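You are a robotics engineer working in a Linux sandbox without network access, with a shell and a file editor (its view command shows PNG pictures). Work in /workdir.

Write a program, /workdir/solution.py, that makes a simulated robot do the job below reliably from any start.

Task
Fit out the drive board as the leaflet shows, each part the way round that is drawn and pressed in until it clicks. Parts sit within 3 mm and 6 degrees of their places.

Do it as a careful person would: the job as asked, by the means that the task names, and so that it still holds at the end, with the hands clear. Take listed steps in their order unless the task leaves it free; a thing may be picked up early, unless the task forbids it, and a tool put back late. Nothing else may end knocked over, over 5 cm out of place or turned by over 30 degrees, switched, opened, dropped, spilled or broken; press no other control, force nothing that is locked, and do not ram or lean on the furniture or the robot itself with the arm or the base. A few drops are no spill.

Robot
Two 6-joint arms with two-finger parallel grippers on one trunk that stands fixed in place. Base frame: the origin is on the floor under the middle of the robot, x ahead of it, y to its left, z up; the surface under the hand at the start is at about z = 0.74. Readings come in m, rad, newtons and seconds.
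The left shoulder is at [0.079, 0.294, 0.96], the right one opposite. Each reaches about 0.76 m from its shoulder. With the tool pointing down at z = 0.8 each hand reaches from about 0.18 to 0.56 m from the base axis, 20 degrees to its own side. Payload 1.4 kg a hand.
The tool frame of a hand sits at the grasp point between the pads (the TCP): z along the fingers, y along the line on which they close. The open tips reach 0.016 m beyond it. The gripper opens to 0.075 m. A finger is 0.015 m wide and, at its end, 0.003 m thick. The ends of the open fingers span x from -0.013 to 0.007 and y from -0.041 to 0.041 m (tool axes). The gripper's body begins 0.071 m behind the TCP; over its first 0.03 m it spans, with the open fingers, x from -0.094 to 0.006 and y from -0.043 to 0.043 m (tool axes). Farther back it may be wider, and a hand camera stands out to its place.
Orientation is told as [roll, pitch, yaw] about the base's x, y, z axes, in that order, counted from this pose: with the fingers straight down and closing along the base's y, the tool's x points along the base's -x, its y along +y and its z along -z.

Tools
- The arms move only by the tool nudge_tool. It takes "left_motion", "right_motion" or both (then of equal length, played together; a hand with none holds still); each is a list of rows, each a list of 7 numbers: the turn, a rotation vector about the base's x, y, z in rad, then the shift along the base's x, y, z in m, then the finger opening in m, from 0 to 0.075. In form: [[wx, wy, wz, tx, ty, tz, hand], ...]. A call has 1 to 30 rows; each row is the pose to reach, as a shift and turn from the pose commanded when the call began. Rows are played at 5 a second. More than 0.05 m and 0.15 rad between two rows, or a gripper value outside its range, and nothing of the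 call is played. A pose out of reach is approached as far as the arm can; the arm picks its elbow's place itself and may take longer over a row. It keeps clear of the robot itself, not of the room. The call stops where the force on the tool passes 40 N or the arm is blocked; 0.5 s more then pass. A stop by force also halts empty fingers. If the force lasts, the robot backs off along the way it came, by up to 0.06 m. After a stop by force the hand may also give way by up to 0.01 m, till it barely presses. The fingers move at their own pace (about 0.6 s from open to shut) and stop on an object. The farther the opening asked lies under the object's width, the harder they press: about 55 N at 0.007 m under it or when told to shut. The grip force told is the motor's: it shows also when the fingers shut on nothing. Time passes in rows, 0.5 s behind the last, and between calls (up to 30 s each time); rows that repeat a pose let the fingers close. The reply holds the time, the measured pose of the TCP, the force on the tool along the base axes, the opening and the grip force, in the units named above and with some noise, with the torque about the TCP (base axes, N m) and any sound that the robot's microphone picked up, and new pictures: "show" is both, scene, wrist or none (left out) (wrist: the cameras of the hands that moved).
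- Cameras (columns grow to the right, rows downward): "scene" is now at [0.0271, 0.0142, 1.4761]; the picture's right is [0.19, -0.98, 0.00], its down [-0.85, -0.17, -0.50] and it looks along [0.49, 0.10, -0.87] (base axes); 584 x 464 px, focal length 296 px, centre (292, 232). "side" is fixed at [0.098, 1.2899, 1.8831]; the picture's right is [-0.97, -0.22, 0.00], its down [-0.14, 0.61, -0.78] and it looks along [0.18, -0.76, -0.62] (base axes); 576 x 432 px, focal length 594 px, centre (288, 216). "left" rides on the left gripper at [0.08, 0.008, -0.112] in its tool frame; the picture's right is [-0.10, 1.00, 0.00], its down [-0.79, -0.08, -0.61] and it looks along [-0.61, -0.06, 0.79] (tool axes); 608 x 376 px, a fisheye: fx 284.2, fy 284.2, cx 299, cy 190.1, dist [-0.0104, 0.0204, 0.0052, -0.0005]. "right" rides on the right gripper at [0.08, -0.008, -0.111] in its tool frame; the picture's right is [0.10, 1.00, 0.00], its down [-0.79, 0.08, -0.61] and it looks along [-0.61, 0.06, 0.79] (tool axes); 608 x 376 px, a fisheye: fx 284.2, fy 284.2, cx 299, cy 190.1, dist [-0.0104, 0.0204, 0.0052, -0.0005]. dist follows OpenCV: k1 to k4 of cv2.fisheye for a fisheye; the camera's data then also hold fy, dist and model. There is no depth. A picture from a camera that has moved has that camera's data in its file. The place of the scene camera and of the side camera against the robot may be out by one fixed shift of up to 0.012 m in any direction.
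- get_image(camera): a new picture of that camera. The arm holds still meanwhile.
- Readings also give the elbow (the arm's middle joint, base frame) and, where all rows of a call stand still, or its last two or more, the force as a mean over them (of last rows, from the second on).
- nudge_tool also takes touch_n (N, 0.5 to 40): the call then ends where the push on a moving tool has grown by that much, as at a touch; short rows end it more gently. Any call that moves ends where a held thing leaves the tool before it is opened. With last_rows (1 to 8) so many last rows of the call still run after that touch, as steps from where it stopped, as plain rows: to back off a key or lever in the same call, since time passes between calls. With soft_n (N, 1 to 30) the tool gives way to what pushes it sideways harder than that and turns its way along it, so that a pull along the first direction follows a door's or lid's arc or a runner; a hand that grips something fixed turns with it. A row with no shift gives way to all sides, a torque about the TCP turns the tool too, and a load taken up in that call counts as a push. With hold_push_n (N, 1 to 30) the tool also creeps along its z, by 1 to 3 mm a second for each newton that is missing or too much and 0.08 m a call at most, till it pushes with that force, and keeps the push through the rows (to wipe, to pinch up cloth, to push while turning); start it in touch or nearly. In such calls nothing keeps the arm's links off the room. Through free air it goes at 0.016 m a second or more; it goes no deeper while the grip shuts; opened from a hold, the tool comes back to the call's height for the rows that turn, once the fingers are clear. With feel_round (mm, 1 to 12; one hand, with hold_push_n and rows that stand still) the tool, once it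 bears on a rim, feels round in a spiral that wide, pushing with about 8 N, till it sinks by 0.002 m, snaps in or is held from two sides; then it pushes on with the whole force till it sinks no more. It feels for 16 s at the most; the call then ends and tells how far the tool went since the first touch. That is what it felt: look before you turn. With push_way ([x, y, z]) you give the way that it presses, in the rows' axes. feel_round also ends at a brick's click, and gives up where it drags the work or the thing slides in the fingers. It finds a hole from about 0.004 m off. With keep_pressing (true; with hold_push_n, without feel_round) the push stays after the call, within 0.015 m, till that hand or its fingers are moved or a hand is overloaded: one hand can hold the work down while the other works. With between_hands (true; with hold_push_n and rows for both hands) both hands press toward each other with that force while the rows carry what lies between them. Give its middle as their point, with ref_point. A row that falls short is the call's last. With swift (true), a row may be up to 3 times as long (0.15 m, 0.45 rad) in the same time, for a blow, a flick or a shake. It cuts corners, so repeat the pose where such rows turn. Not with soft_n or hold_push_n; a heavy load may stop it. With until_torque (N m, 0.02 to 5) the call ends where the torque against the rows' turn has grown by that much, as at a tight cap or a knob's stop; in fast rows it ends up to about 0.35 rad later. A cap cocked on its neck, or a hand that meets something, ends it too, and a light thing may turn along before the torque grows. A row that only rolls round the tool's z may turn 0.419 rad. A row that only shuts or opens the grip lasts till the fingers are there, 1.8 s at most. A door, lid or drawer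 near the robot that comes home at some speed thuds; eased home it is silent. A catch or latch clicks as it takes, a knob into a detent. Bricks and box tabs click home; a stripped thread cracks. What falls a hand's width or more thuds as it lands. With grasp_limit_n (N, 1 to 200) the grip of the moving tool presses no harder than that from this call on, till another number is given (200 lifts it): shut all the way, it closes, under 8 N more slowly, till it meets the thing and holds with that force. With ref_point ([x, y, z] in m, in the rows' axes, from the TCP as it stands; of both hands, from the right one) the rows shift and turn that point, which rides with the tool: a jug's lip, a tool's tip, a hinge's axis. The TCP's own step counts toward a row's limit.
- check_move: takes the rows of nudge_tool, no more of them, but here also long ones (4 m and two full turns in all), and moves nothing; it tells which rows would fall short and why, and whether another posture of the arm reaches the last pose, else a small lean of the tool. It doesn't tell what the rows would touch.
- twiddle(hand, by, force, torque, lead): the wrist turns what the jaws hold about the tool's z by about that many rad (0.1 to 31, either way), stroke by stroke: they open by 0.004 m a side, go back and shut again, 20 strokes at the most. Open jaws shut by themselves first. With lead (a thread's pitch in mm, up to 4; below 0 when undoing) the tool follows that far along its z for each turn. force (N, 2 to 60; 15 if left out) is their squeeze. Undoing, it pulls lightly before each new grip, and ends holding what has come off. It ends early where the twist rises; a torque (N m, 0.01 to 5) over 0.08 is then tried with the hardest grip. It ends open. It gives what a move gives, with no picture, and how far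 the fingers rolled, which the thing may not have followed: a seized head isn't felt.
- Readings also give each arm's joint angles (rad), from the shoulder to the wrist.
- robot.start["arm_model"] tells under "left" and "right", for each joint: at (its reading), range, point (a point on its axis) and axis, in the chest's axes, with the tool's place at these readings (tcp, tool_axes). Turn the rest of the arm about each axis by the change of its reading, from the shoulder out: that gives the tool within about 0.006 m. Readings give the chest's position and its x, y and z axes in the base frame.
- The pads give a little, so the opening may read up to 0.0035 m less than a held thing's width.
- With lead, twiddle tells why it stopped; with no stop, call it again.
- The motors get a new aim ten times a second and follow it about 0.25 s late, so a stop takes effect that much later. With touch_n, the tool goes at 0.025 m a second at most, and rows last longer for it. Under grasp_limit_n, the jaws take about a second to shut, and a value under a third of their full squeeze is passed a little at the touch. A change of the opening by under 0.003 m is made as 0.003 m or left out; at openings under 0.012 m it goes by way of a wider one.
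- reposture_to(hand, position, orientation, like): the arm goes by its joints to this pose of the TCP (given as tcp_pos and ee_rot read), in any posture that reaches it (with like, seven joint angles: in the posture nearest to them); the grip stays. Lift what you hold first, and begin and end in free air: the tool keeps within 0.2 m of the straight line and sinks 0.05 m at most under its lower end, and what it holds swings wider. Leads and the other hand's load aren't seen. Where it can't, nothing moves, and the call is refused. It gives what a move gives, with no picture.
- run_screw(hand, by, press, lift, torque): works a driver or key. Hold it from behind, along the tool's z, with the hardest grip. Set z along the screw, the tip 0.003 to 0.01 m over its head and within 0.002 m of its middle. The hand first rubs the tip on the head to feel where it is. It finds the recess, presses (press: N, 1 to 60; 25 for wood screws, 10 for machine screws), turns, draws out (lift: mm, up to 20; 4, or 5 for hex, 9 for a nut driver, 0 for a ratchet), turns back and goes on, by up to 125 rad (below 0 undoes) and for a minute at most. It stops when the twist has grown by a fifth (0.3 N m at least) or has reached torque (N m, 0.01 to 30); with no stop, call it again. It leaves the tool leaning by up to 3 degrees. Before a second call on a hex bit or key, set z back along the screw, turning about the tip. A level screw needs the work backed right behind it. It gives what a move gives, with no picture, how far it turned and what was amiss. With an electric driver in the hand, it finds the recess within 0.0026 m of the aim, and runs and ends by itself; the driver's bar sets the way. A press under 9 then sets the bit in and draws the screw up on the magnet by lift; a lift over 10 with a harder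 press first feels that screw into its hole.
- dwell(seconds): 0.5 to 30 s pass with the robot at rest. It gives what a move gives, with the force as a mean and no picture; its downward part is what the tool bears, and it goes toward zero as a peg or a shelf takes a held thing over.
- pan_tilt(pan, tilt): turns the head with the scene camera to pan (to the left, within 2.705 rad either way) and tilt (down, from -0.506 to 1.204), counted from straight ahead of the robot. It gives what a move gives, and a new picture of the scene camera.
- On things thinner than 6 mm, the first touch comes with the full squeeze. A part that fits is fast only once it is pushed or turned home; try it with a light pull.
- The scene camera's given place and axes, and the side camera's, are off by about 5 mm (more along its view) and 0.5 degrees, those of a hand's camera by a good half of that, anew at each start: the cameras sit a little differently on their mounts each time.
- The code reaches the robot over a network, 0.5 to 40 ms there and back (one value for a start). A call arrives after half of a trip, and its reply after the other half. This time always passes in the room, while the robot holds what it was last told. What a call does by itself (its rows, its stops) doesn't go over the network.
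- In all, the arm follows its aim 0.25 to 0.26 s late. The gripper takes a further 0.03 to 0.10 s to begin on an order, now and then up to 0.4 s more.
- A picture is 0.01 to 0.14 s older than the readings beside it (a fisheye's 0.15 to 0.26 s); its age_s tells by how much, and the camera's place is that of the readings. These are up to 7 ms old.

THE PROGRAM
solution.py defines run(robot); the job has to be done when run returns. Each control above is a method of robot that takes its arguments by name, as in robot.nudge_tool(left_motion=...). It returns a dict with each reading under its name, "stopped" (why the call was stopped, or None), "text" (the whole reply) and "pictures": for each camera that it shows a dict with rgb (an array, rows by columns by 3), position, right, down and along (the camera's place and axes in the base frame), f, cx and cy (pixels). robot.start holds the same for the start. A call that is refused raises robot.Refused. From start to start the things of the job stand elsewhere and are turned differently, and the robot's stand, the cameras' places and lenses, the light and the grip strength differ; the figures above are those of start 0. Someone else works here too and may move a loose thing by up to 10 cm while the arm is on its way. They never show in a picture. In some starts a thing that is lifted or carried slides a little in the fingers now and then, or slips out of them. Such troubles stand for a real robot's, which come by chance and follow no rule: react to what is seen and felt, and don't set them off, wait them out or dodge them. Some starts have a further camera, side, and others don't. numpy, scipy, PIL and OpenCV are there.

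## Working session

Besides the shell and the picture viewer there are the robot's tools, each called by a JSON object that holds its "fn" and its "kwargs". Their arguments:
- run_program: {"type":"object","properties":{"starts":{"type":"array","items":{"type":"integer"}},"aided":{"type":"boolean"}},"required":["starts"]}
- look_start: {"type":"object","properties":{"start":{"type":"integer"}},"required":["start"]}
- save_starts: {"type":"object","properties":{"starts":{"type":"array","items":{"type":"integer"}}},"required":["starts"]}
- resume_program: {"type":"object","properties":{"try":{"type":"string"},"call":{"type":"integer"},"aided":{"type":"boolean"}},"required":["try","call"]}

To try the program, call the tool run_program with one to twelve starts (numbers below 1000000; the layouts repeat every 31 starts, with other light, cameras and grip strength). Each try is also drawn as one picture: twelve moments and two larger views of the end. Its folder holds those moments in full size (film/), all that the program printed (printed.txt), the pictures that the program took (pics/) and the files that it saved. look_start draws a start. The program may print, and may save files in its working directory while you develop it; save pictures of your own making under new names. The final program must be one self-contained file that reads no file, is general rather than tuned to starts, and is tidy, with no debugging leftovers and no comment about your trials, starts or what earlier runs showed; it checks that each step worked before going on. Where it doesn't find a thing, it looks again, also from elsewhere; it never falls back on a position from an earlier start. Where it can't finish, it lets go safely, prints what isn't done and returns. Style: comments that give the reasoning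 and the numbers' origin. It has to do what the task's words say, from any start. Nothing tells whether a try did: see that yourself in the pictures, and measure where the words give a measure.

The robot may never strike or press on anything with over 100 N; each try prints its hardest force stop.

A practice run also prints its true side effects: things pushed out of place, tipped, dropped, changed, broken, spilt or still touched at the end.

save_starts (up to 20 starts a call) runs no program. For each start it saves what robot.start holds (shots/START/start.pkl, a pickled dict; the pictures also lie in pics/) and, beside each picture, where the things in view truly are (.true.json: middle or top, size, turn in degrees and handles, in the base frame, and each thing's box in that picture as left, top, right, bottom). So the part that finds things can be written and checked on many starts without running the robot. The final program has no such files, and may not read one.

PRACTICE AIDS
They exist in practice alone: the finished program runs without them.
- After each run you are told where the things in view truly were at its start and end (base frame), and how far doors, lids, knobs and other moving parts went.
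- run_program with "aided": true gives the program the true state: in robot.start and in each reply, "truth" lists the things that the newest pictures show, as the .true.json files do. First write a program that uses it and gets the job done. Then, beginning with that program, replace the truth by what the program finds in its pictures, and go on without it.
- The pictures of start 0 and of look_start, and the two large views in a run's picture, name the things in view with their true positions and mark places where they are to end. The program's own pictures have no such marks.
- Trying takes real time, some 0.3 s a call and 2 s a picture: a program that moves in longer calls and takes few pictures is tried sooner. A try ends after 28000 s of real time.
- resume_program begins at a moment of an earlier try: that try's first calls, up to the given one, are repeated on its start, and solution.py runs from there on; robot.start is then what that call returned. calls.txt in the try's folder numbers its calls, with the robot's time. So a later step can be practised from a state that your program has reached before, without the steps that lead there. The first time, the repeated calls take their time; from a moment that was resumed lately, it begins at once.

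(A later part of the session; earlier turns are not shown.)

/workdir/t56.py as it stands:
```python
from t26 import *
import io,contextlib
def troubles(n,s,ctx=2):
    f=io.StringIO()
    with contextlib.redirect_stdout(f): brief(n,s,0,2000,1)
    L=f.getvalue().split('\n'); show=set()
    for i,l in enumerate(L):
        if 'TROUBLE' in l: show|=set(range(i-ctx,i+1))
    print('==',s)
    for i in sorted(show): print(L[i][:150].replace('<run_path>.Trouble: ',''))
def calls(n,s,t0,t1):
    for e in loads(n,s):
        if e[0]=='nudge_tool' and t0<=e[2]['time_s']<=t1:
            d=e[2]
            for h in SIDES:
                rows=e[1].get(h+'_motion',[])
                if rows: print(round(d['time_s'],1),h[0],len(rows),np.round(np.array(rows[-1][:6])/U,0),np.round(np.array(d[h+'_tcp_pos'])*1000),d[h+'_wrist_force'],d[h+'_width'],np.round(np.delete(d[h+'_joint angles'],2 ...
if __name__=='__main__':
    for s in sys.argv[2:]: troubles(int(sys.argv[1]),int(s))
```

```bash
cd /workdir && cp -r src src_v8 && cat src/a_geometry.py src/b_shapes.py src/c_models.py
```

```text
"""Fit out the drive board: processor card, six motor drivers, three fuses, two relays and the loop jumper.

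The arms' readings are millimetres and degrees off, more than the sockets forgive, so every step is guided by pictures:

- Each thing is a small 3D model. It is found by its colours, and then fitted by its edges.
- The board is the common reference. Whenever a hand's camera sees it, the arm learns its own errors from that.
- A planner picks arm and hold so that the part can be both taken and plugged in. A part that lies on its side goes from
  hand to hand or is set down again, and one that no grasp can reach is first slid along the bench.
- Over the socket, both hands' cameras measure how the part sits in the jaws. It is then pressed in with a growing force
  till the microphone hears the click, let go, and looked at once more.

A step that fails raises Trouble. The job then looks again and goes on from what it finds.
Poses are 4 x 4 matrices, in metres and radians unless a comment says otherwise.
"""

import functools
import itertools
import re

import cv2
import numpy as np
from scipy.ndimage import median_filter, minimum_filter
from scipy.spatial import ConvexHull
from scipy.spatial.distance import cdist
from scipy.spatial.transform import Rotation

MM = 0.001
DEG = np.pi / 180
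EX, EY, EZ = np.eye(3)
HALF_TURN = np.diag([-1.0, -1.0, 1.0, 1.0])
QUARTER_TURN = np.array([(0, -1.0, 0, 0), (1, 0, 0, 0), (0, 0, 1, 0), (0, 0, 0, 1)])

# ---------------------------------------------------------------- geometry


def turn(vector):
    return cv2.Rodrigues(np.asarray(vector, float))[0]


def turn_vector(R):
    return Rotation.from_matrix(R[:3, :3]).as_rotvec()


def pose(R=None, p=(0, 0, 0)):
    T = np.eye(4)
    if R is not None:
        T[:3, :3] = R
    T[:3, 3] = p
    return T


def poses(R, p):
    """A flat stack of poses from stacks of axes and of places that broadcast against each other."""
    T = np.zeros((*np.broadcast_shapes(R.shape[:-2], p.shape[:-1]), 4, 4))
    T[..., :3, :3], T[..., :3, 3], T[..., 3, 3] = R, p, 1
    return T.reshape(-1, 4, 4)


def inverse(T):
    return pose(T[:3, :3].T, -T[:3, :3].T @ T[:3, 3])


def carry(T, points):
    return np.asarray(points, float) @ T[:3, :3].T + T[:3, 3]


def carry_all(stack, points):
    stack = np.float32(stack)
    return np.float32(points) @ stack[:, :3, :3].transpose(0, 2, 1) + stack[:, None, :3, 3]


def turned(T, vector, about):
    """T turned about a point of the outer frame."""
    return pose(turn(vector), about) @ shifted(T, -about)


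def shifted(T, by):
    return pose(T[:3, :3], T[:3, 3] + by)


def twisted(T, twist):
    """T turned by twist[:3] about its own origin and shifted by twist[3:], both in the outer frame."""
    return pose(turn(twist[:3]) @ T[:3, :3], T[:3, 3] + twist[3:])


def twist_between(A, B):
    return np.r_[turn_vector(B[:3, :3] @ A[:3, :3].T), B[:3, 3] - A[:3, 3]]


def gap(A, B):
    """Distance (m) and angle (rad) between two poses."""
    twist = twist_between(A, B)
    return np.linalg.norm(twist[3:]), np.linalg.norm(twist[:3])


def are_alike(stack, R, degrees):
    """Which of a stack of axes are turned from R by less than an angle."""
    return (stack[:, :3, :3] * R[:3, :3]).sum((1, 2)) > 1 + 2 * np.cos(degrees * DEG)


def unit(v):
    return v / (np.linalg.norm(v, axis=-1, keepdims=True) + 1e-12)


# ---------------------------------------------------------------- shapes made of convex solids

# Typical colours (RGB) of each material on upright faces and on top, in pictures that are balanced on the bench mat.
COLOURS = dict(
    mat=((90, 110, 100), (132, 157, 144)), pcb=((31, 60, 42), (52, 106, 72)), black=((16, 18, 16), (31, 31, 31)),
    grey=((22, 25, 22), (62, 63, 62)), steel=((86, 92, 87), (155, 158, 152)), white=((88, 92, 80), (200, 197, 190)),
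    red=((88, 35, 31), (144, 55, 53)), purple=((41, 30, 60), (81, 60, 116)), yellow=((98, 82, 24), (220, 195, 50)),
    green=((30, 75, 41), (64, 165, 90)), blue=((27, 50, 86), (72, 120, 200)), orange=((90, 46, 22), (219, 112, 57)),
    gold=((82, 68, 28), (145, 120, 47)), navy=((29, 38, 56), (43, 55, 82)), pink=((94, 57, 59), (185, 131, 140)),
    socket=((18, 55, 25), (70, 140, 88)), finger=((44, 45, 44), (52, 53, 52)), wire=((60, 25, 22), (108, 55, 46)),
    blade=((70, 75, 71), (135, 139, 134)))
MATERIALS = list(COLOURS)
# A face is a material on an upright side (even numbers) or on top (odd ones).
PALETTE = np.array(list(COLOURS.values()), float).reshape(-1, 3)
MAT_SHADE, MAT_FACE, PCB_FACE = 0, 1, 3
FINGER_GREY = np.array([46, 47, 45])  # the commonest colour on a hand's own fingers


def looks_of(material):
    """A material's side and top as usual, and in two rarer looks: tops glare in the lamp, and metal mirrors what is near."""
    side, top = np.array(COLOURS[material], float)
    if material == "blade":
        return [side, 0.35 * side, 0.9 * PALETTE[MAT_FACE]], [top, 0.35 * top, top + 85]
    if material in ("steel", "gold"):
        return [side, (side + COLOURS["mat"][1]) / 2, 0.9 * PALETTE[MAT_FACE]], [top, top + 50, (250, 250, 245)]
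    glare = 0 if material in ("mat", "finger") else 35
    return [side] * 3, [top, top + glare, top + 2.3 * glare]


LOOKS = np.array([looks_of(material) for material in MATERIALS]).reshape(-1, 3, 3)
LOOK_ODDS = np.float32([1, 0.7, 0.5])


class Solid:
    """The convex hull of some points (mm), with its face planes and its sharp edges (m)."""

    def __init__(self, points, material, edges=True):
        self.points = np.asarray(points, float) * MM
        self.material = MATERIALS.index(material)
        equations = ConvexHull(self.points).equations
        self.planes = equations[np.unique(equations.round(5) + 0.0, axis=0, return_index=True)[1]]
        self.centre = self.points.mean(0)
        self.radius = np.linalg.norm(self.points - self.centre, axis=1).max()
        on = np.abs(self.points @ self.planes[:, :3].T + self.planes[:, 3]) < 1e-7
        pairs = itertools.combinations(range(len(self.points)), 2)
        self.edges = [(i, j) for i, j in pairs if edges and (on[i] & on[j]).sum() >= 2]


def box(xs, ys, zs, material, edges=True):
    """A box from its ranges in mm; a single number stands for that width about zero."""
    spans = [(-s / 2, s / 2) if np.isscalar(s) else s for s in (xs, ys, zs)]
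    return Solid(list(itertools.product(*spans)), material, edges)


def about(middle, width):
    return middle - width / 2, middle + width / 2


class Shape:
    """A rigid set of solids, with points spread along their edges for fitting to pictures."""

    def __init__(self, solids, spacing=1.5):
        self.solids = solids
        self.corners = np.vstack([s.points for s in solids])
        self.centres = np.array([s.centre for s in solids])
        self.radii = np.array([s.radius for s in solids])
        rows = [np.zeros((0, 7))]
        for k, s in enumerate(solids):
            for i, j in s.edges:
                a, b = s.points[i], s.points[j]
                n = int(min(np.linalg.norm(b - a) / (spacing * MM), 60))
                f = (np.arange(n)[:, None] + 1) / (n + 1)
                rows.append(np.c_[a + f * (b - a), np.tile(unit(b - a), (n, 1)), np.full(n, k)])
        rows = np.vstack(rows)
        self.edge_points, self.edge_ways, self.edge_solid = rows[:, :3], rows[:, 3:6], rows[:, 6].astype(int)


def cast(scene, origin, rays):
    """First hits of unit rays on a list of (shape, pose): depth, thing, solid, material and face normal."""
    n = len(rays)
    depth, normal = np.full(n, np.inf), np.zeros((n, 3))
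    thing, solid, material = np.full((3, n), -1)
    for number, (shape, T) in enumerate(scene):
        o, d = (origin - T[:3, 3]) @ T[:3, :3], rays @ T[:3, :3]
        to = shape.centres - o
        reach = np.sqrt(np.maximum((to ** 2).sum(1) - shape.radii ** 2, 0))
        near = to @ d.T >= np.where(reach > 0, reach, -np.inf)[:, None]
        for k in np.flatnonzero(near.any(1)):
            s, idx = shape.solids[k], np.flatnonzero(near[k])
            rate = s.planes[:, :3] @ d[idx].T + 1e-15
            t = -(s.planes[:, :3] @ o + s.planes[:, 3])[:, None] / rate
            enter = np.where(rate < 0, t, -np.inf)
            first = enter.max(0)
            hit = (first < np.where(rate > 0, t, np.inf).min(0)) & (first > 0) & (first < depth[idx])
            idx = idx[hit]
            depth[idx], thing[idx], solid[idx], material[idx] = first[hit], number, k, s.material
            normal[idx] = s.planes[enter[:, hit].argmax(0), :3] @ T[:3, :3].T
    return depth, thing, solid, material, normal


# ---------------------------------------------------------------- the things of the job
# All sizes are in mm and were measured on close pictures. The board's frame has its origin in the middle of the
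# circuit board's top, x to the back, y to the left. A part's frame lies under its pins, turned as the leaflet draws it.

BENCH = 0.74
BOARD_HEIGHT = 28 * MM


def finger_solids(side, rings):
    """A finger with its pad in the plane y = 0, from rings of (z, thickness, front x, back x) in the tool's frame."""
    corners = [[(x, side * y, z) for x in (front, back) for y in (0, thick)] for z, thick, front, back in rings]
    return [Solid(a + b, "finger") for a, b in zip(corners, corners[1:])]


# The fingers as the hand's own camera sees their outline.
SEEN_RINGS = [(16, 1.8, 6.5, -6.9), (-12, 6.8, 6.5, -27.3), (-50, 22.7, 6.5, -49.9)]
SEEN_FINGERS = {side: Shape(finger_solids(side, SEEN_RINGS)
                            + [box((-94, 6.5), sorted((0, 25 * side)), (-100, -50.01), "finger", edges=False)])
                for side in (1, -1)}
SEEN_PALM = Shape([box((-94, 6.5), 86, (-100, -62), "finger", edges=False)])


def seen_hand(T, opening):
    return [(SEEN_FINGERS[side], T @ pose(p=EY * side * opening / 2)) for side in (1, -1)] + [(SEEN_PALM, T)]


def both_fingers(opening):
    return Shape([Solid(s.points / MM + EY * side * opening / 2 / MM, "finger", bool(s.edges))
                  for side in (1, -1) for s in SEEN_FINGERS[side].solids] + SEEN_PALM.solids)


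def resting_poses(shape, weight_centre):
    """The poses in which a shape lies still on a level top, with the angle (rad) that it takes to tip each over."""
    hull, rests = ConvexHull(shape.corners), []
    for plane in hull.equations[np.unique(hull.equations.round(4) + 0.0, axis=0, return_index=True)[1]]:
        R = Rotation.align_vectors([-EZ], [plane[:3]])[0].as_matrix()
        points = (shape.corners - weight_centre) @ R.T
        height = -points[:, 2].min()
        foot = points[points[:, 2] < 1e-6 - height, :2]
        tip = np.arctan2(-ConvexHull(foot, qhull_options="QJ").equations[:, 2].max(), height)
        if tip > 7 * DEG:
            rests.append((pose(R, EZ * height - R @ weight_centre), tip))
    return rests


class Kind:
    """A kind of thing: its shape, the colour that gives it away, and how it may be held.

    A grip is a block of the part, the axis (0: x, 1: y, 2: z) along which the jaws close on it, and its cost for
    plugging in: best are jaws that close across the slot, for they centre the part where it matters. A grip
    without that cost is over the pins, and only good for moving the part on the bench.
    """

    def __init__(self, name, colour, solids, weight_centre=(0, 0, 0), grips=(), either_way=False):
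        self.name, self.colour, self.shape = name, colour, Shape(solids, 1.0 if grips else 2.0)
        self.grips, self.either_way = grips, either_way
        self.middle = (self.shape.corners.min(0) + self.shape.corners.max(0)) / 2
        self.radius = np.linalg.norm(self.shape.corners - self.middle, axis=1).max()
        self.weight_centre = np.array(weight_centre) * MM
        self.rests = resting_poses(self.shape, self.weight_centre) if grips else [(np.eye(4), 1.0)]
        # A part that is the same either way round looks alike on opposite sides.
        self.distinct_rests = [(T, tip) for T, tip in self.rests if not either_way or T[2, :2].sum() > -0.1]


def driver(colour, length, sink_material, height):
    sink, plate = box(20, 20, (10.6, height), sink_material), box(length, 30, (9, 10.6), colour)
    pins = length / 2 - 6
    solids = [sink, plate, box(about(length / 2 - 3.5, 4.3), 22.4, (10.6, 10.65), "white"),
              box(about(pins, 4.9), 24, (0, 9), "black"), box(about(-pins, 4.9), 16, (0, 9), "black")]
    return Kind(colour + " driver", colour, solids, (0, 0, height / 2), [(sink, 0, 0.2), (sink, 1, 0)])


def fuse(colour):
    solids = [box(29, 8.8, (12, 30.3), colour), box(30, 10, (30.3, 34), colour)]
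    solids += [box(about(x, 7.5), 1, (0, 12), "blade") for x in (-8.15, 8.15)]
    body = box(30, 10, (12, 34), colour)
    grips = [(body, 0, 2), (body, 1, 0), (box(22, 10, (0, 34), colour), 2, None)]
    return Kind(colour + " fuse", colour, solids, (0, 0, 22), grips, True)


def relay():
    body = box(28, 28, (11, 36), "grey")
    solids = [box(27.2, 27.2, (11.3, 35.8), "grey"), box(22.2, 6.2, (35.8, 35.85), "steel")]  # its edges are rounded
    solids += [box(about(x, 6.1), about(y, 0.8), (0, 11), "gold") for x in (-8.2, 8.2) for y in (-8.6, 8.6)]
    grips = [(body, 0, 0.8), (body, 1, 0), (box(22, 18, (0, 36), "grey"), 2, None)]
    return Kind("relay", "grey", solids, (0, 0, 22), grips, True)


def jumper():
    body = box(22, 14, (9.4, 26.2), "orange")
    solids = [body, box(16.2, 8, (0, 9.4), "orange"), box(14, 3, (26.2, 34), "wire", edges=False)]
    return Kind("loop jumper", "orange", solids, (0, 0, 16), [(body, 0, 0.8), (body, 1, 0)], True)


def card():
    cover = box((-8, -0.8), 44, (24, 54), "steel")
    solids = [cover, box(1.6, 80, (8, 56), "navy"), box((0.8, 3.8), 44, (24, 54), "black"),
              box(1.6, about(-6, 57), (0, 8), "gold")]
    grips = [(cover, 1, 0), (box((-8, 3.8), 44, (24, 54), "steel"), 0, 0)]
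    return Kind("processor card", "navy", solids, (-2, 0, 35), grips)


CARD, RELAY, JUMPER = card(), relay(), jumper()
RED, PURPLE = driver("red", 40, "black", 30.6), driver("purple", 34, "steel", 25.6)
BLUE, GREEN, YELLOW = fuse("blue"), fuse("green"), fuse("yellow")

STAND = Kind("card stand", "pink", [box(44, 84, (0, 5), "pink"), box(12, about(-6.4, 66), (5, 16), "pink")])
IN_STAND = pose(p=EZ * 8 * MM)
HOLDER = Kind("fuse holder", "pink", [box(184, 48, (0, 5), "pink"), box(about(69, 16), 26, (5, 15), "pink")]
              + [box(about(x, 16), 36, (5, 20), "pink") for x in (-69, -23, 23)])
TRAY = Kind("scrap tray", "red", [box(144, 94, (0, 3), "red", edges=False)]
            + [box(150, about(y, 3), (0, 28), "red") for y in (-48.5, 48.5)]
            + [box(about(x, 3), 94, (0, 28), "red") for x in (-73.5, 73.5)], either_way=True)


class Seat:
    """A place on the board: the kind that goes there, its pose when home, and how deep the socket is."""

    def __init__(self, name, kind, x, y, z, mouth):
        self.name, self.kind, self.T, self.depth = name, kind, pose(p=np.array([x, y, z]) * MM), (mouth - z) * MM


# The leaflet's steps 2 to 7. Within a step, the places farthest from the side that the hand comes from are first.
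STEPS = [
    [Seat("CPU", CARD, 74.1, 0, 1.5, 9.5)],
    [Seat(f"axis {3 - k}", RED, 18, 20 + 40 * k, 0, 5.3) for k in range(3)],
    [Seat(f"axis {4 + k}", PURPLE, 18, -20 - 40 * k, 0, 5.3) for k in range(3)],
    [Seat("fuse", kind, -55, y, 1.7, 13.7) for kind, y in ((BLUE, 48), (GREEN, 76), (YELLOW, 104))],
    [Seat("brake", RELAY, -55, -2, 1.65, 12.65), Seat("power", RELAY, -55, -50, 1.65, 12.65)],
    [Seat("stop loop", JUMPER, -55, -100, 0.3, 9.7)],
]
SEATS = [seat for step in STEPS for seat in step]


def board_shape():
    solids = [box(184, 250, (-1.6, 0), "pcb"), box(191.4, 257.4, (-28, -2.7), "steel"),
              box(about(74.1, 9.1), about(-6.07, 62.1), (0, 9.5), "white"),
              box(about(77, 12), (-117, -73), (0, 15), "black", edges=False)]
    for x, side in itertools.product((-70, 70), (1, -1)):
        solids += [box(about(x, 22), about(138 * side, 20), (-28, -25), "steel", edges=False),
                   box(about(x, 10), about(140 * side, 10), (-25, -19), "steel", edges=False)]
    for seat in SEATS:
        x, y = seat.T[:2, 3] / MM
        if seat.kind in (RED, PURPLE):
            pins = 14 if seat.kind is RED else 11
            solids += [box(about(x + a, 9.3), about(y, w), (0, 5.3), "black") for a, w in ((pins, 28.35), (-pins, 20.35))]
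        elif seat.kind is RELAY:
            solids += [box(about(x, 31.8), about(y, 31.8), (0, 12.65), "grey")]
        elif seat.kind is JUMPER:
            solids += [box(about(x, 20.8), about(y, 13), (0, 9.7), "socket"),
                       box(about(x, 17), about(y, 9), (1, 9.75), "black")]
        elif seat.kind is not CARD:
            solids += [box(about(x, 33.7), about(y, 12.85), (0, 13.7), "grey"),
                       box(about(-81, 10.2), about(y, 20.4), (-1, 0.05), seat.kind.colour)]
    return Shape(solids, 2.0)


BOARD = board_shape()
```

```bash
cd /workdir && cat src/d_vision.py
```

```text
# ---------------------------------------------------------------- pictures and fitting


def tone(rgb):
    """Log colour as (lightness, red-green, blue-green). Lightness counts less, since shade changes it."""
    c = np.log(np.maximum(rgb, 0) + 14.0)
    return np.stack([0.2 * c.sum(-1), c[..., 0] - c[..., 1], c[..., 2] - c[..., 1]], -1)


def usual_colour(colours):
    """The commonest colour among samples, by a mean shift from their median."""
    tones = tone(colours)
    middle = np.median(tones, 0)
    for width in (0.25, 0.18, 0.12, 0.09, 0.07, 0.07):
        weight = np.exp(-0.5 * (((tones - middle) / [2, 1, 1] / width) ** 2).sum(1)) + 1e-12
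        middle = weight @ tones / weight.sum()
    return weight @ colours / weight.sum()


def tone_scale(face, colour):
    """The matrix that turns a miss in tone from a face's colour into deviations.

    Gloss and the camera's saturation change a colour's strength by a quarter, its hue much less. Dark faces are noisy,
    and light differs most on metal and on sides. The mat is the colour that pictures are balanced on.
    """
    _, a, b = tone(colour)
    strength, noise = np.hypot(a, b), 2.5 / (colour.mean() + 14)
    light = 0.2 if MATERIALS[face // 2] in ("steel", "gold", "black", "finger") or face % 2 == 0 else 0.16
    spread = np.r_[light, (0.06, 0.04) if face <= MAT_FACE else 0.035 + noise + strength * np.array([0.27, 0.08])]
    c, s = unit(np.array([a + 1e-6, b]))
    return np.array([[1, 0, 0], [0, c, s], [0, -s, c]]) / spread[:, None]


class Palette:
    """How the faces look to a camera. One that is overexposed cuts its colours off at a ceiling."""

    def __init__(self, ceiling=np.inf):
        looks = LOOKS.copy()
        if np.isfinite(ceiling).all():
            looks[MAT_FACE] *= [[1], [0.87], [0.76]]  # its hue comes back where it is a little darker
        self.ceiling, self.tones = ceiling, np.float32(tone(np.minimum(looks, ceiling)))
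        self.scales = np.float32([[tone_scale(face, colour) for colour in colours]
                                  for face, colours in enumerate(np.minimum(looks, ceiling))])

    def painted(self, material, normal):
        """Expected colours of faces in each of their looks, between those of a side and those of a top."""
        up = np.clip(normal[..., 2:, None], 0, 1)
        return np.minimum(LOOKS[2 * material] * (1 - up) + LOOKS[2 * material + 1] * up, self.ceiling)

    def likeness(self, tones, face):
        """How much (0 to 1) some tones look like a face."""
        misses = [(tones - usual) @ scale.T for usual, scale in zip(self.tones[face], self.scales[face])]
        return np.maximum.reduce([odds * np.exp(-0.5 * np.einsum("...k,...k", m, m)) for odds, m in zip(LOOK_ODDS, misses)])

    def ordinariness(self, tones, faces):
        """How much pixels look like the mat, lit or in shade, or like whatever else is known to be there."""
        result = np.maximum(self.likeness(tones, MAT_FACE), self.likeness(tones, MAT_SHADE))
        for face in np.unique(faces[faces > MAT_FACE]):
            where = faces == face
            result[where] = np.maximum(result[where], self.likeness(tones[where], face))
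        return result


USUAL_PALETTE = Palette()


def blows_out(gain):
    """Whether a camera that needs this gain is so overexposed that it cuts off the colour of the mat."""
    return (PALETTE[MAT_FACE] / gain > 245).any()


class View:
    """One picture with its lens and the camera's pose in the world."""

    def __init__(self, picture, gain=None):
        self.raw = np.asarray(picture["rgb"], np.float32)
        self.reliable_gain, self.gain = gain is not None, np.ones(3) if gain is None else gain
        self.rgb, self.palette = self.raw * np.float32(self.gain), USUAL_PALETTE
        self.f = np.array([picture["f"], picture.get("fy", picture["f"])])
        self.c = np.array([picture["cx"], picture["cy"]]) - 0.5
        self.k = picture.get("dist")
        axes = Rotation.from_matrix(np.c_[picture["right"], picture["down"], picture["along"]])
        self.T = pose(axes.as_matrix(), picture["position"])
        self.placed = False  # whether the board in the picture has given that pose
        self.hand = []  # the gripper's own shapes, in the camera's frame
        self.reading = self.opening = None  # of the hand that took it

    def bend(self, angle):
        a, k = angle ** 2, self.k
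        return angle * (1 + a * (k[0] + a * (k[1] + a * (k[2] + a * k[3]))))

    def pixels(self, points):
        """Pixels of points that are given in the camera's frame."""
        if self.k is None:
            return self.c + self.f * points[..., :2] / np.maximum(points[..., 2:], 1e-6)
        r = np.hypot(points[..., :1], points[..., 1:2]) + 1e-12
        return self.c + self.f * points[..., :2] / r * self.bend(np.arctan2(r, points[..., 2:]))

    def project(self, points):
        return self.pixels((np.asarray(points, float) - self.T[:3, 3]) @ self.T[:3, :3])

    def rays(self, uv):
        xy = (np.reshape(uv, (-1, 2)) - self.c) / self.f
        if self.k is None:
            return unit(np.c_[xy, np.ones(len(xy))]) @ self.T[:3, :3].T
        r = np.linalg.norm(xy, axis=1, keepdims=True) + 1e-12
        table = np.linspace(0, 1.5, 600)
        angle = np.interp(r, self.bend(table), table)
        return np.c_[xy / r * np.sin(angle), np.cos(angle)] @ self.T[:3, :3].T

    def on_plane(self, uv, z):
        d = self.rays(uv)
        return self.T[:3, 3] + d * ((z - self.T[2, 3]) / np.minimum(d[:, 2:], -1e-3))

    def shows(self, uv, margin=3):
        """Whether pixels lie in the picture and, for a fisheye, in its lit circle (1.03 focal lengths)."""
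        size = np.array(self.rgb.shape[1::-1])
        inside = ((uv > margin) & (uv < size - 1 - margin)).all(-1)
        return inside if self.k is None else inside & (np.linalg.norm(uv - self.c, axis=-1) < 1.03 * self.f[0] - margin)

    def sample(self, uv, image=None):
        flat = np.float32(uv).reshape(-1, 2)
        count = len(flat)
        flat = np.vstack([flat, np.zeros((256 - count % 256, 2), np.float32)]).reshape(-1, 256, 2)
        out = cv2.remap(self.rgb if image is None else image, flat, None, cv2.INTER_CUBIC)
        return out.reshape(flat.shape[0] * 256, -1)[:count].reshape(*np.shape(uv)[:-1], -1)

    def with_hand(self, scene):
        return list(scene) + [(shape, self.T @ T) for shape, T in self.hand]


class Edges:
    """Where a shape's visible edges may lie in a picture: a few candidates on the normal of each edge point."""

    def __init__(self, view, shape, T, others, reach):
        self.view = view
        points, ways = carry(T, shape.edge_points), shape.edge_ways @ T[:3, :3].T
        uv = view.project(points)
        along = view.project(points + 0.2 * MM * ways) - uv
        keep = np.flatnonzero(view.shows(uv, 4) & (np.linalg.norm(along, axis=1) > 0.03))
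        uv, across = uv[keep], unit(along[keep])[:, ::-1] * [1, -1]
        # Rays to both sides tell what an edge parts. Edges with another within 1.6 px blur into it and are left out.
        probes = uv[:, None] + across[:, None] * np.array([-1.6, -0.15, 0.15, 1.6])[:, None]
        hits = cast(view.with_hand([(shape, T)] + list(others)), view.T[:3, 3], view.rays(probes))
        depth, thing, solid, material, normal = (h.reshape(len(keep), 4, *h.shape[1:]) for h in hits)
        alike = (material[:, 1:] == material[:, :-1]) & (np.abs(np.diff(normal, axis=1)).sum(-1) < 0.3)
        distance = np.linalg.norm(points[keep] - view.T[:3, 3], axis=1)[:, None]
        own = (thing == 0) & (solid == shape.edge_solid[keep, None]) & (np.abs(depth - distance) < 0.012 * distance)
        hidden = (depth[:, 1:3] < 0.988 * distance).any(1)
        good = alike[:, 0] & alike[:, 2] & ~alike[:, 1] & own[:, 1:3].any(1) & ~hidden
        self.index = keep[good]
        self.points, self.uv, self.across = shape.edge_points[self.index], uv[good], across[good]
        material, normal = material[good, 1:3], normal[good, 1:3]
        colours = view.palette.painted(material, normal)
        blown = np.where(material[..., None] < 0, PALETTE[MAT_FACE], colours[:, :, 0]) > 0.9 * view.palette.ceiling
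        # A crease between faces of one colour may not show at all, nor does an edge between two that are overexposed.
        self.sharp = (material[:, 0] != material[:, 1]) & ~blown.all((1, 2))
        self.offset, self.worth = self.search(material, tone(colours), reach)

    def search(self, material, expected, reach, most=3):
        if not len(self.uv):
            return np.zeros((2, 0, most))
        s = np.arange(-reach - 2, reach + 2.1, 0.5)
        line = self.uv[:, None] + self.across[:, None] * s[:, None]
        side = self.across[:, None, ::-1] * [0.8, -0.8]
        profile = self.view.sample(np.stack([line - side, line, line + side])).mean(0)
        step = np.linalg.norm(profile[:, 5:-3] - profile[:, 3:-5], axis=-1)
        low = np.linalg.norm(profile[:, 4:-4] - profile[:, 2:-6], axis=-1)
        high = np.linalg.norm(profile[:, 6:-2] - profile[:, 4:-4], axis=-1)
        peak = (step >= low) & (step > high)
        offset = s[4:-4] + 0.25 * (low - high) / np.minimum(low + high - 2 * step, -1e-6) * peak
        # An edge counts by its contrast and by how much more each side looks like its own face than the other side does.
        sides = tone(np.stack([profile[:, 1:-7], profile[:, 7:-1]]))
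        misses = sides[:, None, None] - np.float32(expected).transpose(1, 2, 0, 3)[None, :, :, :, None]
        miss = (np.sqrt(np.einsum("...k,...k", misses, misses)) + 0.2 * (1 - LOOK_ODDS)[:, None, None]).min(2)
        known = (material >= 0).T[:, :, None]
        better = (known[0] * (miss[1, 0] - miss[0, 0]) + known[1] * (miss[0, 1] - miss[1, 1])) / known.sum(0)
        worst = np.maximum(known[0] * miss[0, 0], known[1] * miss[1, 1])
        order = np.where(self.sharp[:, None], 1 / (1 + np.exp(-np.clip(better / 0.05, -20, 20))), 0.4)
        worth = peak * step ** 2 / (step ** 2 + 14 ** 2) * order / (1 + (worst / 0.6) ** 4)
        best = np.argsort(-worth / (1 + (offset / (reach + 1)) ** 2), axis=1)[:, :most]
        return np.take_along_axis(offset, best, 1), np.take_along_axis(worth, best, 1)

    def travel(self, T):
        """How far (px) the edge points have moved along their normals with the shape at pose T."""
        return ((self.view.project(carry(T, self.points)) - self.uv) * self.across).sum(1)

    def match(self, T, spread):
        """For each edge point the way (px) to its likeliest candidate, and that candidate's weight."""
        miss = self.offset - self.travel(T)[:, None]
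        weight = self.worth / (1 + (miss / spread) ** 2) ** 2
        best = weight.argmax(1)[:, None]
        return np.take_along_axis(miss, best, 1)[:, 0], np.take_along_axis(weight, best, 1)[:, 0]


class Fit:
    """A fitted pose, the share of visible edge points that found their edge, their number, and the pose's information."""

    def __init__(self, T, share, count, information):
        self.T, self.share, self.count, self.information = T, share, count, information


def stiffness(turns, shifts, R=np.eye(3)):
    """Information matrix of a pose that is known to these deviations (degrees, mm) along the axes of R."""
    frame = np.kron(np.eye(2), R[:3, :3])
    deviation = np.r_[np.broadcast_to(turns, 3) * DEG, np.broadcast_to(shifts, 3) * MM]
    return frame @ np.diag(deviation ** -2.0) @ frame.T


def fit_edges(views, shape, T, prior, others, reaches):
    """Move a shape till its edges lie on those in the pictures, which are sought within each reach (px) in turn.

    The prior holds the shape toward the pose that it starts from.
    """
    anchor = T
    for reach in reaches:
        found = [Edges(view, shape, T, others, reach) for view in views]
        slopes = [np.stack([e.travel(twisted(T, 1e-4 * d)) for d in np.eye(6)], 1) / 1e-4 for e in found]
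        J = np.vstack(slopes)
        for spread in np.geomspace(reach, 0.7, 8):
            miss, weight = np.hstack([e.match(T, spread) for e in found])
            # Neighbouring points share their errors, so each is taken as good to about a pixel only.
            information = J.T @ (J * weight[:, None])
            step = np.linalg.solve(information + prior, J.T @ (weight * miss) + prior @ twist_between(T, anchor))
            T = twisted(T, step)
    weight = np.hstack([e.match(T, 1.0)[1] for e in found])
    sharp = np.hstack([e.sharp for e in found])
    return Fit(T, weight[sharp].sum() / max(sharp.sum(), 8), int(sharp.sum()), information)


def faces_of(hits):
    return np.where(hits[3] >= 0, 2 * hits[3] + (hits[4][:, 2] > 0.5), -1)


class Patch:
    """A square piece of a picture round a point, for laying drawings of a shape over it at every shift up to a reach."""

    def __init__(self, view, point, radius, reach, others=(), size=22):
        self.view, self.point = view, point
        distance = np.linalg.norm(point - view.T[:3, 3])
        per_metre = view.f[0] / distance * (1.15 if view.k is not None else 1.35)
        self.stride = max(1.0, radius * per_metre / size)
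        inner, self.play = (int(r * per_metre / self.stride) + 1 for r in (radius, reach))
        steps = np.arange(-inner - self.play, inner + self.play + 1) * self.stride
        self.centre = view.project(point)
        uv = self.centre + np.stack(np.meshgrid(steps, steps), -1)
        self.tones = tone(view.sample(uv, cv2.GaussianBlur(view.rgb, (0, 0), 0.3 * self.stride)))
        self.rays = view.rays(uv[self.play:-self.play, self.play:-self.play])
        self.side = 2 * inner + 1
        hits = cast(view.with_hand(others), view.T[:3, 3], view.rays(uv))
        behind = faces_of(hits).reshape(uv.shape[:2])
        self.open = view.shows(uv, 1) & (hits[0].reshape(uv.shape[:2]) > distance - 0.3 * radius)
        self.without, self.evidence = view.palette.ordinariness(self.tones, behind), {}

    def best(self, shape, T):
        """The best shift for a shape at a pose: the evidence (log odds) for it per pixel and in all, and its pixel."""
        faces = faces_of(cast([(shape, T)], self.view.T[:3, 3], self.rays)).reshape(self.side, self.side)
        total = np.zeros((2 * self.play + 1,) * 2, np.float32)
        for face in np.unique(faces[faces >= 0]):
            if face not in self.evidence:
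                odds = (self.view.palette.likeness(self.tones, face) + 0.04) / (self.without + 0.1)
                self.evidence[face] = np.float32(np.log(odds) * self.open)
            total += cv2.matchTemplate(self.evidence[face], np.float32(faces == face), cv2.TM_CCORR)
        _, score, _, at = cv2.minMaxLoc(total)
        pixel = self.centre + (np.array(at) - self.play) * self.stride
        return score / max((faces >= 0).sum(), 1), score * self.stride ** 2, pixel

    def slide(self, shape, T):
        """As best, but with the pose slid level to where it fits."""
        mean, score, pixel = self.best(shape, T)
        return mean, score, shifted(T, self.view.on_plane(pixel, self.point[2])[0] - self.point)

    def preference(self, shape, A, B):
        """How much better pose A explains the colours than pose B, where both cover the picture."""
        inner = np.s_[self.play:-self.play, self.play:-self.play]
        hits = [cast([(shape, T)], self.view.T[:3, 3], self.rays) for T in (A, B)]
        expected = [tone(self.view.palette.painted(h[3], h[4])[:, 0]) for h in hits]
        misses = [((tones - self.tones[inner].reshape(-1, 3)) ** 2).sum(1) for tones in expected]
        both = (hits[0][3] >= 0) & (hits[1][3] >= 0) & self.open[inner].ravel()
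        return (misses[1] - misses[0])[both].sum() * self.stride ** 2
```

```bash
cd /workdir && time python3 t74.py 25:93 2>&1 | tail -30
```

```text
93 scratr[0.77, -0.12] fuseho[0.94, 0.45] cardst[0.68, 0.0] procca[0.78, -0.03] reddr[0.74, 0.72, 0.67, -0.22] purpdr[0.77, 0.7, 0.66, 0.25] bluefu[0.87, -0.01] greefu[0.84, -0.25] yellfu[0.96, 0.09] loopju[0.9, -0.06] relare[0.89, 0.83, -0.19] lacks [] [array([1.07, 1.07, 1.1 ]), array([1.19, 1.16, 1.17])] 67
real	1m8.518s
user	1m7.999s
sys	0m0.458s
```

```bash
cd /workdir && cat fk.sh && (timeout 900 ./fk.sh "25" > /tmp/fk25.txt 2>&1 &) ; cat src/e_arm.py
```

```text
#!/bin/sh
# fk.sh "layout opts" "layout opts"
cd /workdir; cat src/*.py rec.py dbg.py | sed 's/^VERB=\[0\]/VERB=[1]/' > /tmp/fakesol.py
i=0; for a in "$@"; do i=$((i+1)); echo "$a"; done | xargs -P2 -I{} sh -c 'timeout 1500 python3 -u fake.py {} > "/tmp/f_$(echo {} | tr -d " =.").txt" 2>&1'
for a in "$@"; do echo "== $a"; grep -E "FAKE|Trying|Giving|Not done|Error|slide|seek|no click|watcher False|aside|stage|File" "/tmp/f_$(echo $a | tr -d " =.").txt" | cut -c1-150 | head -${N:-22}; done
# ---------------------------------------------------------------- the arms
# Lengths and joint ranges are those of robot.start["arm_model"]. Joints are counted here as: swing of the arm's
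# plane, shoulder, elbow, wrist pitch, wrist yaw and roll.

SIDES = dict(left=1, right=-1)
DOWN = np.diag([-1.0, 1.0, -1.0])
UPPER_ARM, FOREARM, FOREARM_BEND = 0.264, np.hypot(0.245, 0.06), np.arctan2(0.06, 0.245)
LINKS = np.array([(0, 0, 0), (0.02, 0, 0), (0, 0, UPPER_ARM), (0.245, 0, 0.06), (0, 0, -0.074), (0, 0, 0)])
AXES = np.array([EZ, EY, EY, EY, EX, EZ])
ZEROS = np.array([0, 0, np.pi / 2, np.pi / 2, 0, 0])
WRIST_TO_TOOL = pose(DOWN, (-0.044, 0, -0.1663))
LOWEST = np.array([-2.58, -1.535, FOREARM_BEND, -1.535, -1.535, -2.059])
HIGHEST = np.array([2.58, 2.059, 3.054, 1.535, 1.535, 2.059])
# Rough masses (kg) and their places in each link. They only give the pattern of the sag, whose size is fitted.
MASSES = np.array([0, 1.24, 0.85, 0.46, 0.35, 0.6])
MASS_PLACES = np.array([(0, 0, 0), (0, 0, 0.13), (0.12, 0, 0.055), (0.02, 0, -0.05), (0, 0, -0.03), (0, 0, -0.085)])
# Torque per angle (N m / rad) by which a joint is held off its aim, from the readings while pressing on the board.
JOINT_STIFFNESS = np.array([370, 370, 370, 12, 12, 12])
# With the elbow straighter than this (rad), millimetres of reach are big turns of the joints, and the arm bounces.
LEAST_BEND, SWINGING_BEND = 0.14, 0.42
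WIDEST = 0.075


def shoulder(side):
    return np.array([0.06, 0.3 * side, 0.96])


def aimed(heading, lean):
    """The tool's axes with the fingers leaning from straight down toward the heading, camera underneath."""
    return turn(EZ * heading) @ turn(-EY * lean) @ DOWN


def attitudes(headings, leans, rolls=(0,)):
    """The same for all pairings of some angles (degrees), and rolled about the fingers."""
    return np.array([aimed(h * DEG, a * DEG) @ turn(EZ * r * DEG) for h, a, r in itertools.product(headings, leans, rolls)])


def outward(side, point):
    """The turn that points the base's x from a shoulder toward a point."""
    x, y, _ = point - shoulder(side)
    return turn(EZ * np.arctan2(y, x))


def link_frames(side, q):
    frames = [pose(p=shoulder(side))]
    for link, axis, angle in zip(LINKS, AXES, q - ZEROS):
        frames.append(frames[-1] @ pose(turn(axis * angle), link))
    return np.array(frames[1:] + [frames[-1] @ WRIST_TO_TOOL])


def joints_for(side, T):
    """Joint angles for a tool pose or a stack of them. Beyond its reach the elbow comes out straight."""
    wrist = T @ inverse(WRIST_TO_TOOL)
    x, y, z = np.moveaxis(wrist[..., :3, 3] - shoulder(side), -1, 0)
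    swing = np.arctan2(y, x)
    c, s = np.cos(swing)[..., None], np.sin(swing)[..., None]
    out, across = c * wrist[..., 0, :] + s * wrist[..., 1, :], c * wrist[..., 1, :] - s * wrist[..., 0, :]
    pitch = np.arctan2(out[..., 2], wrist[..., 2, 2])
    r, z = np.hypot(x, y) - 0.02 + 0.074 * np.sin(pitch), z + 0.074 * np.cos(pitch)
    bend = np.arccos(np.clip((r * r + z * z - UPPER_ARM ** 2 - FOREARM ** 2) / (2 * UPPER_ARM * FOREARM), -1, 1))
    lift = np.arctan2(r, z) - np.arctan2(FOREARM * np.sin(bend), UPPER_ARM + FOREARM * np.cos(bend))
    elbow = bend + FOREARM_BEND
    return np.stack([swing, lift, elbow, pitch + np.pi - lift - elbow,
                     np.arcsin(np.clip(-across[..., 2], -1, 1)), np.arctan2(across[..., 0], across[..., 1])], -1)


def slack(q, bend=0.3):
    """How far (rad) a posture is from the nearest joint stop. The elbow counts from a bend short of straight."""
    return np.minimum(q - LOWEST - [0, 0, bend, 0, 0, 0], HIGHEST - q).min(-1)


class Errors:
    """How one arm's true tool pose differs from its readings, learnt from its camera's views of the board.

    Each joint has an offset, a sag under its load, play that the load takes up, and a scale error. The arm's foot may
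    be shifted, and the tool a little shifted and turned on the wrist.
    """

    USUAL = np.r_[np.zeros(6), 0, 0.0005, 0.0005, 0.0045, 0.0125, 0, np.zeros(21)]
    SPREAD = np.r_[0.02, 0.02, 0.02, 0.04, 0.04, 0.04, 1e-6, 0.001, 0.001, 0.004, 0.006, 0.006, np.full(6, 0.003),
                   np.full(6, 0.003), 0.008, 0.008, 0.003, np.full(3, 0.005), np.full(3, 0.0007)]
    # What the model leaves unexplained, from one posture to the next.
    SCATTER = np.diag(np.r_[np.full(3, 0.15 * DEG), np.full(3, 0.5 * MM)] ** 2)

    def __init__(self, side):
        self.side, self.values, self.sights, self.pitch = side, self.USUAL.copy(), [], 0
        self.covariance = np.diag(self.SPREAD ** 2)

    def posture(self, reading):
        """The joint angles of a reading, and what each of a joint's four errors is multiplied with there."""
        q = joints_for(self.side, reading)
        frames = link_frames(self.side, q)[:6]
        places = np.array([carry(F, p) for F, p in zip(frames, MASS_PLACES)])
        loads = np.array([np.cross(-9.81 * MASSES[j:] @ (places[j:] - F[:3, 3]), EZ) @ F[:3, :3] @ AXES[j]
                          for j, F in enumerate(frames)])
        return q, np.array([np.ones(6), loads, np.tanh(loads / 0.1), q - [0, 0.7, 1.6, 0.3, 0, 0]])

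    def predict(self, q, factors):
        """The true tool pose, and its twist for a change of each value."""
        frames = link_frames(self.side, q + (self.values[:24].reshape(4, 6) * factors).sum(0))
        T = frames[6] @ pose(turn(self.values[27:30]), self.values[30:])
        axes = np.einsum("jab,jb->ja", frames[:6, :3, :3], AXES)
        by_joint = np.c_[axes, np.cross(axes, T[:3, 3] - frames[:6, :3, 3])].T
        slopes = np.hstack([by_joint * f for f in factors] + [np.eye(6)[:, 3:], np.kron(np.eye(2), T[:3, :3])])
        return shifted(T, self.values[24:27]), slopes

    def true(self, reading):
        return self.predict(*self.posture(reading))[0]

    def doubt(self, reading):
        slopes = self.predict(*self.posture(reading))[1]
        return slopes @ self.covariance @ slopes.T + self.SCATTER

    def joints_for(self, tools):
        """Roughly what the joints read at a true pose, or at a stack of them."""
        return joints_for(self.side, pose(p=-self.values[24:27]) @ tools) - self.values[:6]

    def reading_for(self, T):
        reading = link_frames(self.side, self.joints_for(T))[6]
        for _ in range(3):
            reading = twisted(reading, twist_between(self.true(reading), T))
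        return reading

    def learn(self, reading, T, covariance):
        """Take in one more measured tool pose and fit the values again; sights that don't agree count less."""
        self.sights.append((*self.posture(reading), T, np.linalg.inv(covariance + self.SCATTER)))
        for attempt in range(3):
            normal, pull = np.diag(self.SPREAD ** -2.0), (self.USUAL - self.values) / self.SPREAD ** 2
            for q, factors, seen, weight in self.sights:
                predicted, slopes = self.predict(q, factors)
                miss = twist_between(predicted, seen)
                weight = weight / (1 + (attempt > 0) * miss @ weight @ miss / 25)
                normal, pull = normal + slopes.T @ weight @ slopes, pull + slopes.T @ weight @ miss
            self.covariance = np.linalg.inv(normal)
            self.values = self.values + self.covariance @ pull
        upright = link_frames(self.side, np.array([0, 0.9, 1.1, np.pi - 2, 0, 0]))[6]
        self.pitch = twist_between(upright, self.true(upright))[1]

    def slack(self, q, bend):
        """The slack at some joint readings, where the true elbow and wrist have to stay short of their stops too.

        If the fingers truly point inward by some pitch, the wrist is farther from the shoulder than it reads, by
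        3 mm a degree less 1.4 mm, as the hand's camera shows. That straightens the elbow and bends the wrist.
        """
        read = q[..., 2] - FOREARM_BEND
        true = np.arccos(np.clip(np.cos(read) + 7.6 * (3 * self.pitch / DEG - 1.4) * MM, -1, 1))
        wrist = q[..., 3] + 0.82 * self.pitch + (read - true) / 2
        return np.minimum.reduce([slack(q, bend), true - bend, np.pi / 2 - wrist])


class Trouble(Exception):
    """A step didn't go as planned; the caller looks again and tries anew."""


def between(A, B, step=0.04):
    """Poses from A to B in steps that a row may take."""
    twist = twist_between(A, B)
    count = int(max(np.linalg.norm(twist[3:]) / step, np.linalg.norm(twist[:3]) / (3 * step))) + 1
    return [twisted(A, twist * (k + 1) / count) for k in range(count)]


class Arm:
    """One arm. Poses that come in and go out are true ones; readings stay inside."""

    def __init__(self, robot, name):
        self.robot, self.name, self.side = robot, name, SIDES[name]
        self.errors, self.other = Errors(self.side), None
        self.jaws, self.gain, self.clicked, self.hindered = WIDEST, None, False, False
        self.popped = None  # where the tool was when a part was heard to jump out of its socket
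        self.local = np.zeros(6)  # what the newest picture adds to the learnt errors; good near this posture only
        # The thing in the jaws, the tool's pose in that thing's frame, the width held, and the planned hold's number.
        self.load = self.hold = self.width = self.meant = None
        self.take(robot.start)
        self.aim = self.reading  # the reading that the present command would lead to in free air
        self.mount = inverse(self.reading) @ View(robot.start["pictures"][name]).T

    def take(self, reply):
        self.reply = reply
        R = Rotation.from_euler("xyz", reply[self.name + "_ee_rot"]).as_matrix() @ DOWN
        self.reading = pose(R, reply[self.name + "_tcp_pos"])
        self.opening = reply[self.name + "_width"]

    @property
    def T(self):
        return twisted(self.errors.true(self.reading), self.local)

    @property
    def load_pose(self):
        return self.T @ inverse(self.hold)

    @property
    def has_lost_load(self):
        return self.load is not None and self.opening < 4 * MM

    def check_load(self):
        """Jaws that have closed further but not shut hold the part in some other way, only good for setting it down."""
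        if self.has_lost_load:
            raise Trouble(f"the {self.load.kind.name} has slipped out of the {self.name} hand")
        if self.load is not None and self.opening < self.width - 4 * MM:
            meant, self.meant, self.width = self.meant, None, round(self.opening + MM, 3)
            if meant is not None:
                raise Trouble(f"the {self.load.kind.name} has turned in the {self.name} hand")

    def reading_for(self, T):
        return self.errors.reading_for(twisted(T, -self.local))

    def ease(self, tools, bend=0.3):
        """The slack of the posture for each of some true poses."""
        return self.errors.slack(self.errors.joints_for(tools), bend)

    def eased(self, T, hold):
        """The pose T of what rides on the tool, tilted toward the arm by up to 4 degrees if the reach ends there."""
        tilted = (turned(T, -tilt * DEG * outward(self.side, T[:3, 3])[:, 1], T[:3, 3]) for tilt in range(5))
        return next((P for P in tilted if self.ease(P @ hold, 1.5 * LEAST_BEND) > 0), T)

    def play(self, aims, jaws=None, **options):
        self.jaws = self.jaws if jaws is None else float(np.clip(jaws, 0, WIDEST))
        rows = [[*map(float, twist_between(self.aim, T)), self.jaws] for T in aims]
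        reply = self.robot.nudge_tool(**{self.name + "_motion": rows}, **options)
        if "pop" in str(reply.get("heard")):
            self.popped = self.T[:3, 3]
        self.take(reply)
        self.other.take(reply)
        self.clicked |= "snap" in str(reply.get("heard"))
        # A row that the arm can't reach ends the call, and only the reply's text tells so.
        short = re.search(r"out of reach.*?row (\d+)", reply["text"])
        self.hindered |= bool(short)
        self.aim = self.reading if reply["stopped"] else [self.aim, *aims][int(short[1]) - 1 if short else -1]

    def wait(self, rows=1, jaws=None, **options):
        self.play([self.aim] * rows, jaws, **options)

    def follow(self, readings, jaws=None):
        """Go through poses in free air. Counting the rows from the last reading takes out the arm's droop."""
        while len(readings):
            self.aim = self.reading
            readings = between(self.aim, readings[0], 0.045) + readings[1:]
            angles = np.array([gap(self.aim, T)[1] for T in readings[:30]])
            count = (np.cumsum(angles > 1.6) == 0).sum()
            self.play(readings[:count], jaws)
            self.check_load()
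            distance, angle = gap(self.reading, readings[count - 1])
            if self.reply["stopped"] or distance > 0.025 or angle > 0.12:
                raise Trouble(f"the {self.name} arm fell short of its way")
            readings = readings[count:]

    def go(self, T, step, within=0.01):
        """A straight move in free air. Corrections go 0.7 of the way only, as joints that break loose overshoot."""
        target = self.reading_for(T)
        here, there = (self.errors.slack(joints_for(self.side, P), LEAST_BEND) for P in (self.reading, target))
        if there < min(here, 0) - 0.005:
            raise Trouble(f"the {self.name} arm can't reach so far")
        self.follow(between(self.reading, target, step))
        for _ in range(3):
            distance, angle = gap(self.reading, target)
            if distance > within or angle > 12 * within:
                self.follow([twisted(self.reading, 0.7 * twist_between(self.reading, target))])

    def back_off(self, way, step=0.015):
        """A straight move out of a contact, where the arm may lag behind its command."""
        self.play(between(self.aim, shifted(self.reading, way), step))

    def bearing(self, reading, point, force):
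        """The aim at which the arm, held at that reading, pushes straight down through a point of the tool's frame.

        The wrist is thirty times softer than the big joints, so an aim straight below would wind it up and tilt the
        part. Each joint is instead aimed ahead by its share of the load.
        """
        q = joints_for(self.side, reading)
        frames = link_frames(self.side, q)[:6]
        levers = np.cross(np.einsum("jab,jb->ja", frames[:, :3, :3], AXES), carry(reading, point) - frames[:, :3, 3])
        return link_frames(self.side, q - force * levers[:, 2] / JOINT_STIFFNESS)[6]

    def press(self, home, point, forces, rocks):
        """Push toward a pose, harder step by step and then rocking by some turns, till something clicks; then ease off."""
        home, force = self.reading_for(home), 0
        for most, rock in [(most, np.zeros(3)) for most in forces] + [(forces[-1], rock) for rock in rocks]:
            here = shifted(home, EZ * (self.reading[2, 3] - 2 * MM - home[2, 3]))
            here = turned(here, rock, carry(here, point))
            ramp = [self.bearing(here, point, f) for f in np.arange(most, force - 1, -3)[::-1]]
            self.play(between(self.aim, ramp[0], 0.01) + ramp[1:] + ramp[-1:] * 2)
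            force = most
            if self.clicked or self.hindered or self.reply["stopped"]:
                break
        rest = home if self.clicked else shifted(home, EZ * max(self.reading[2, 3] + 3 * MM - home[2, 3], 0))
        self.play(between(self.aim, rest, 0.015))

    def picture(self):
        """A view from the hand's camera. One row of rest first, as the picture is 0.26 s older than the readings."""
        self.wait(show="wrist")
        self.check_load()
        view = View(self.reply["pictures"][self.name], gain=self.gain)
        view.reading, view.opening = self.reading, self.opening
        self.place(view)
        return view

    def place(self, view):
        view.T = twisted(self.errors.true(view.reading), self.local) @ self.mount
        view.hand = seen_hand(inverse(self.mount), view.opening)

    def fit_mount(self, views):
        """The camera sits a few millimetres off its given place. Its own open fingers show where."""
        for view in views:
            view.T, view.hand = self.mount, []
        fingers = both_fingers(views[0].opening)
        self.mount = inverse(fit_edges(views, fingers, np.eye(4), stiffness(0.05, 3), (), (12, 6, 3)).T) @ self.mount
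```

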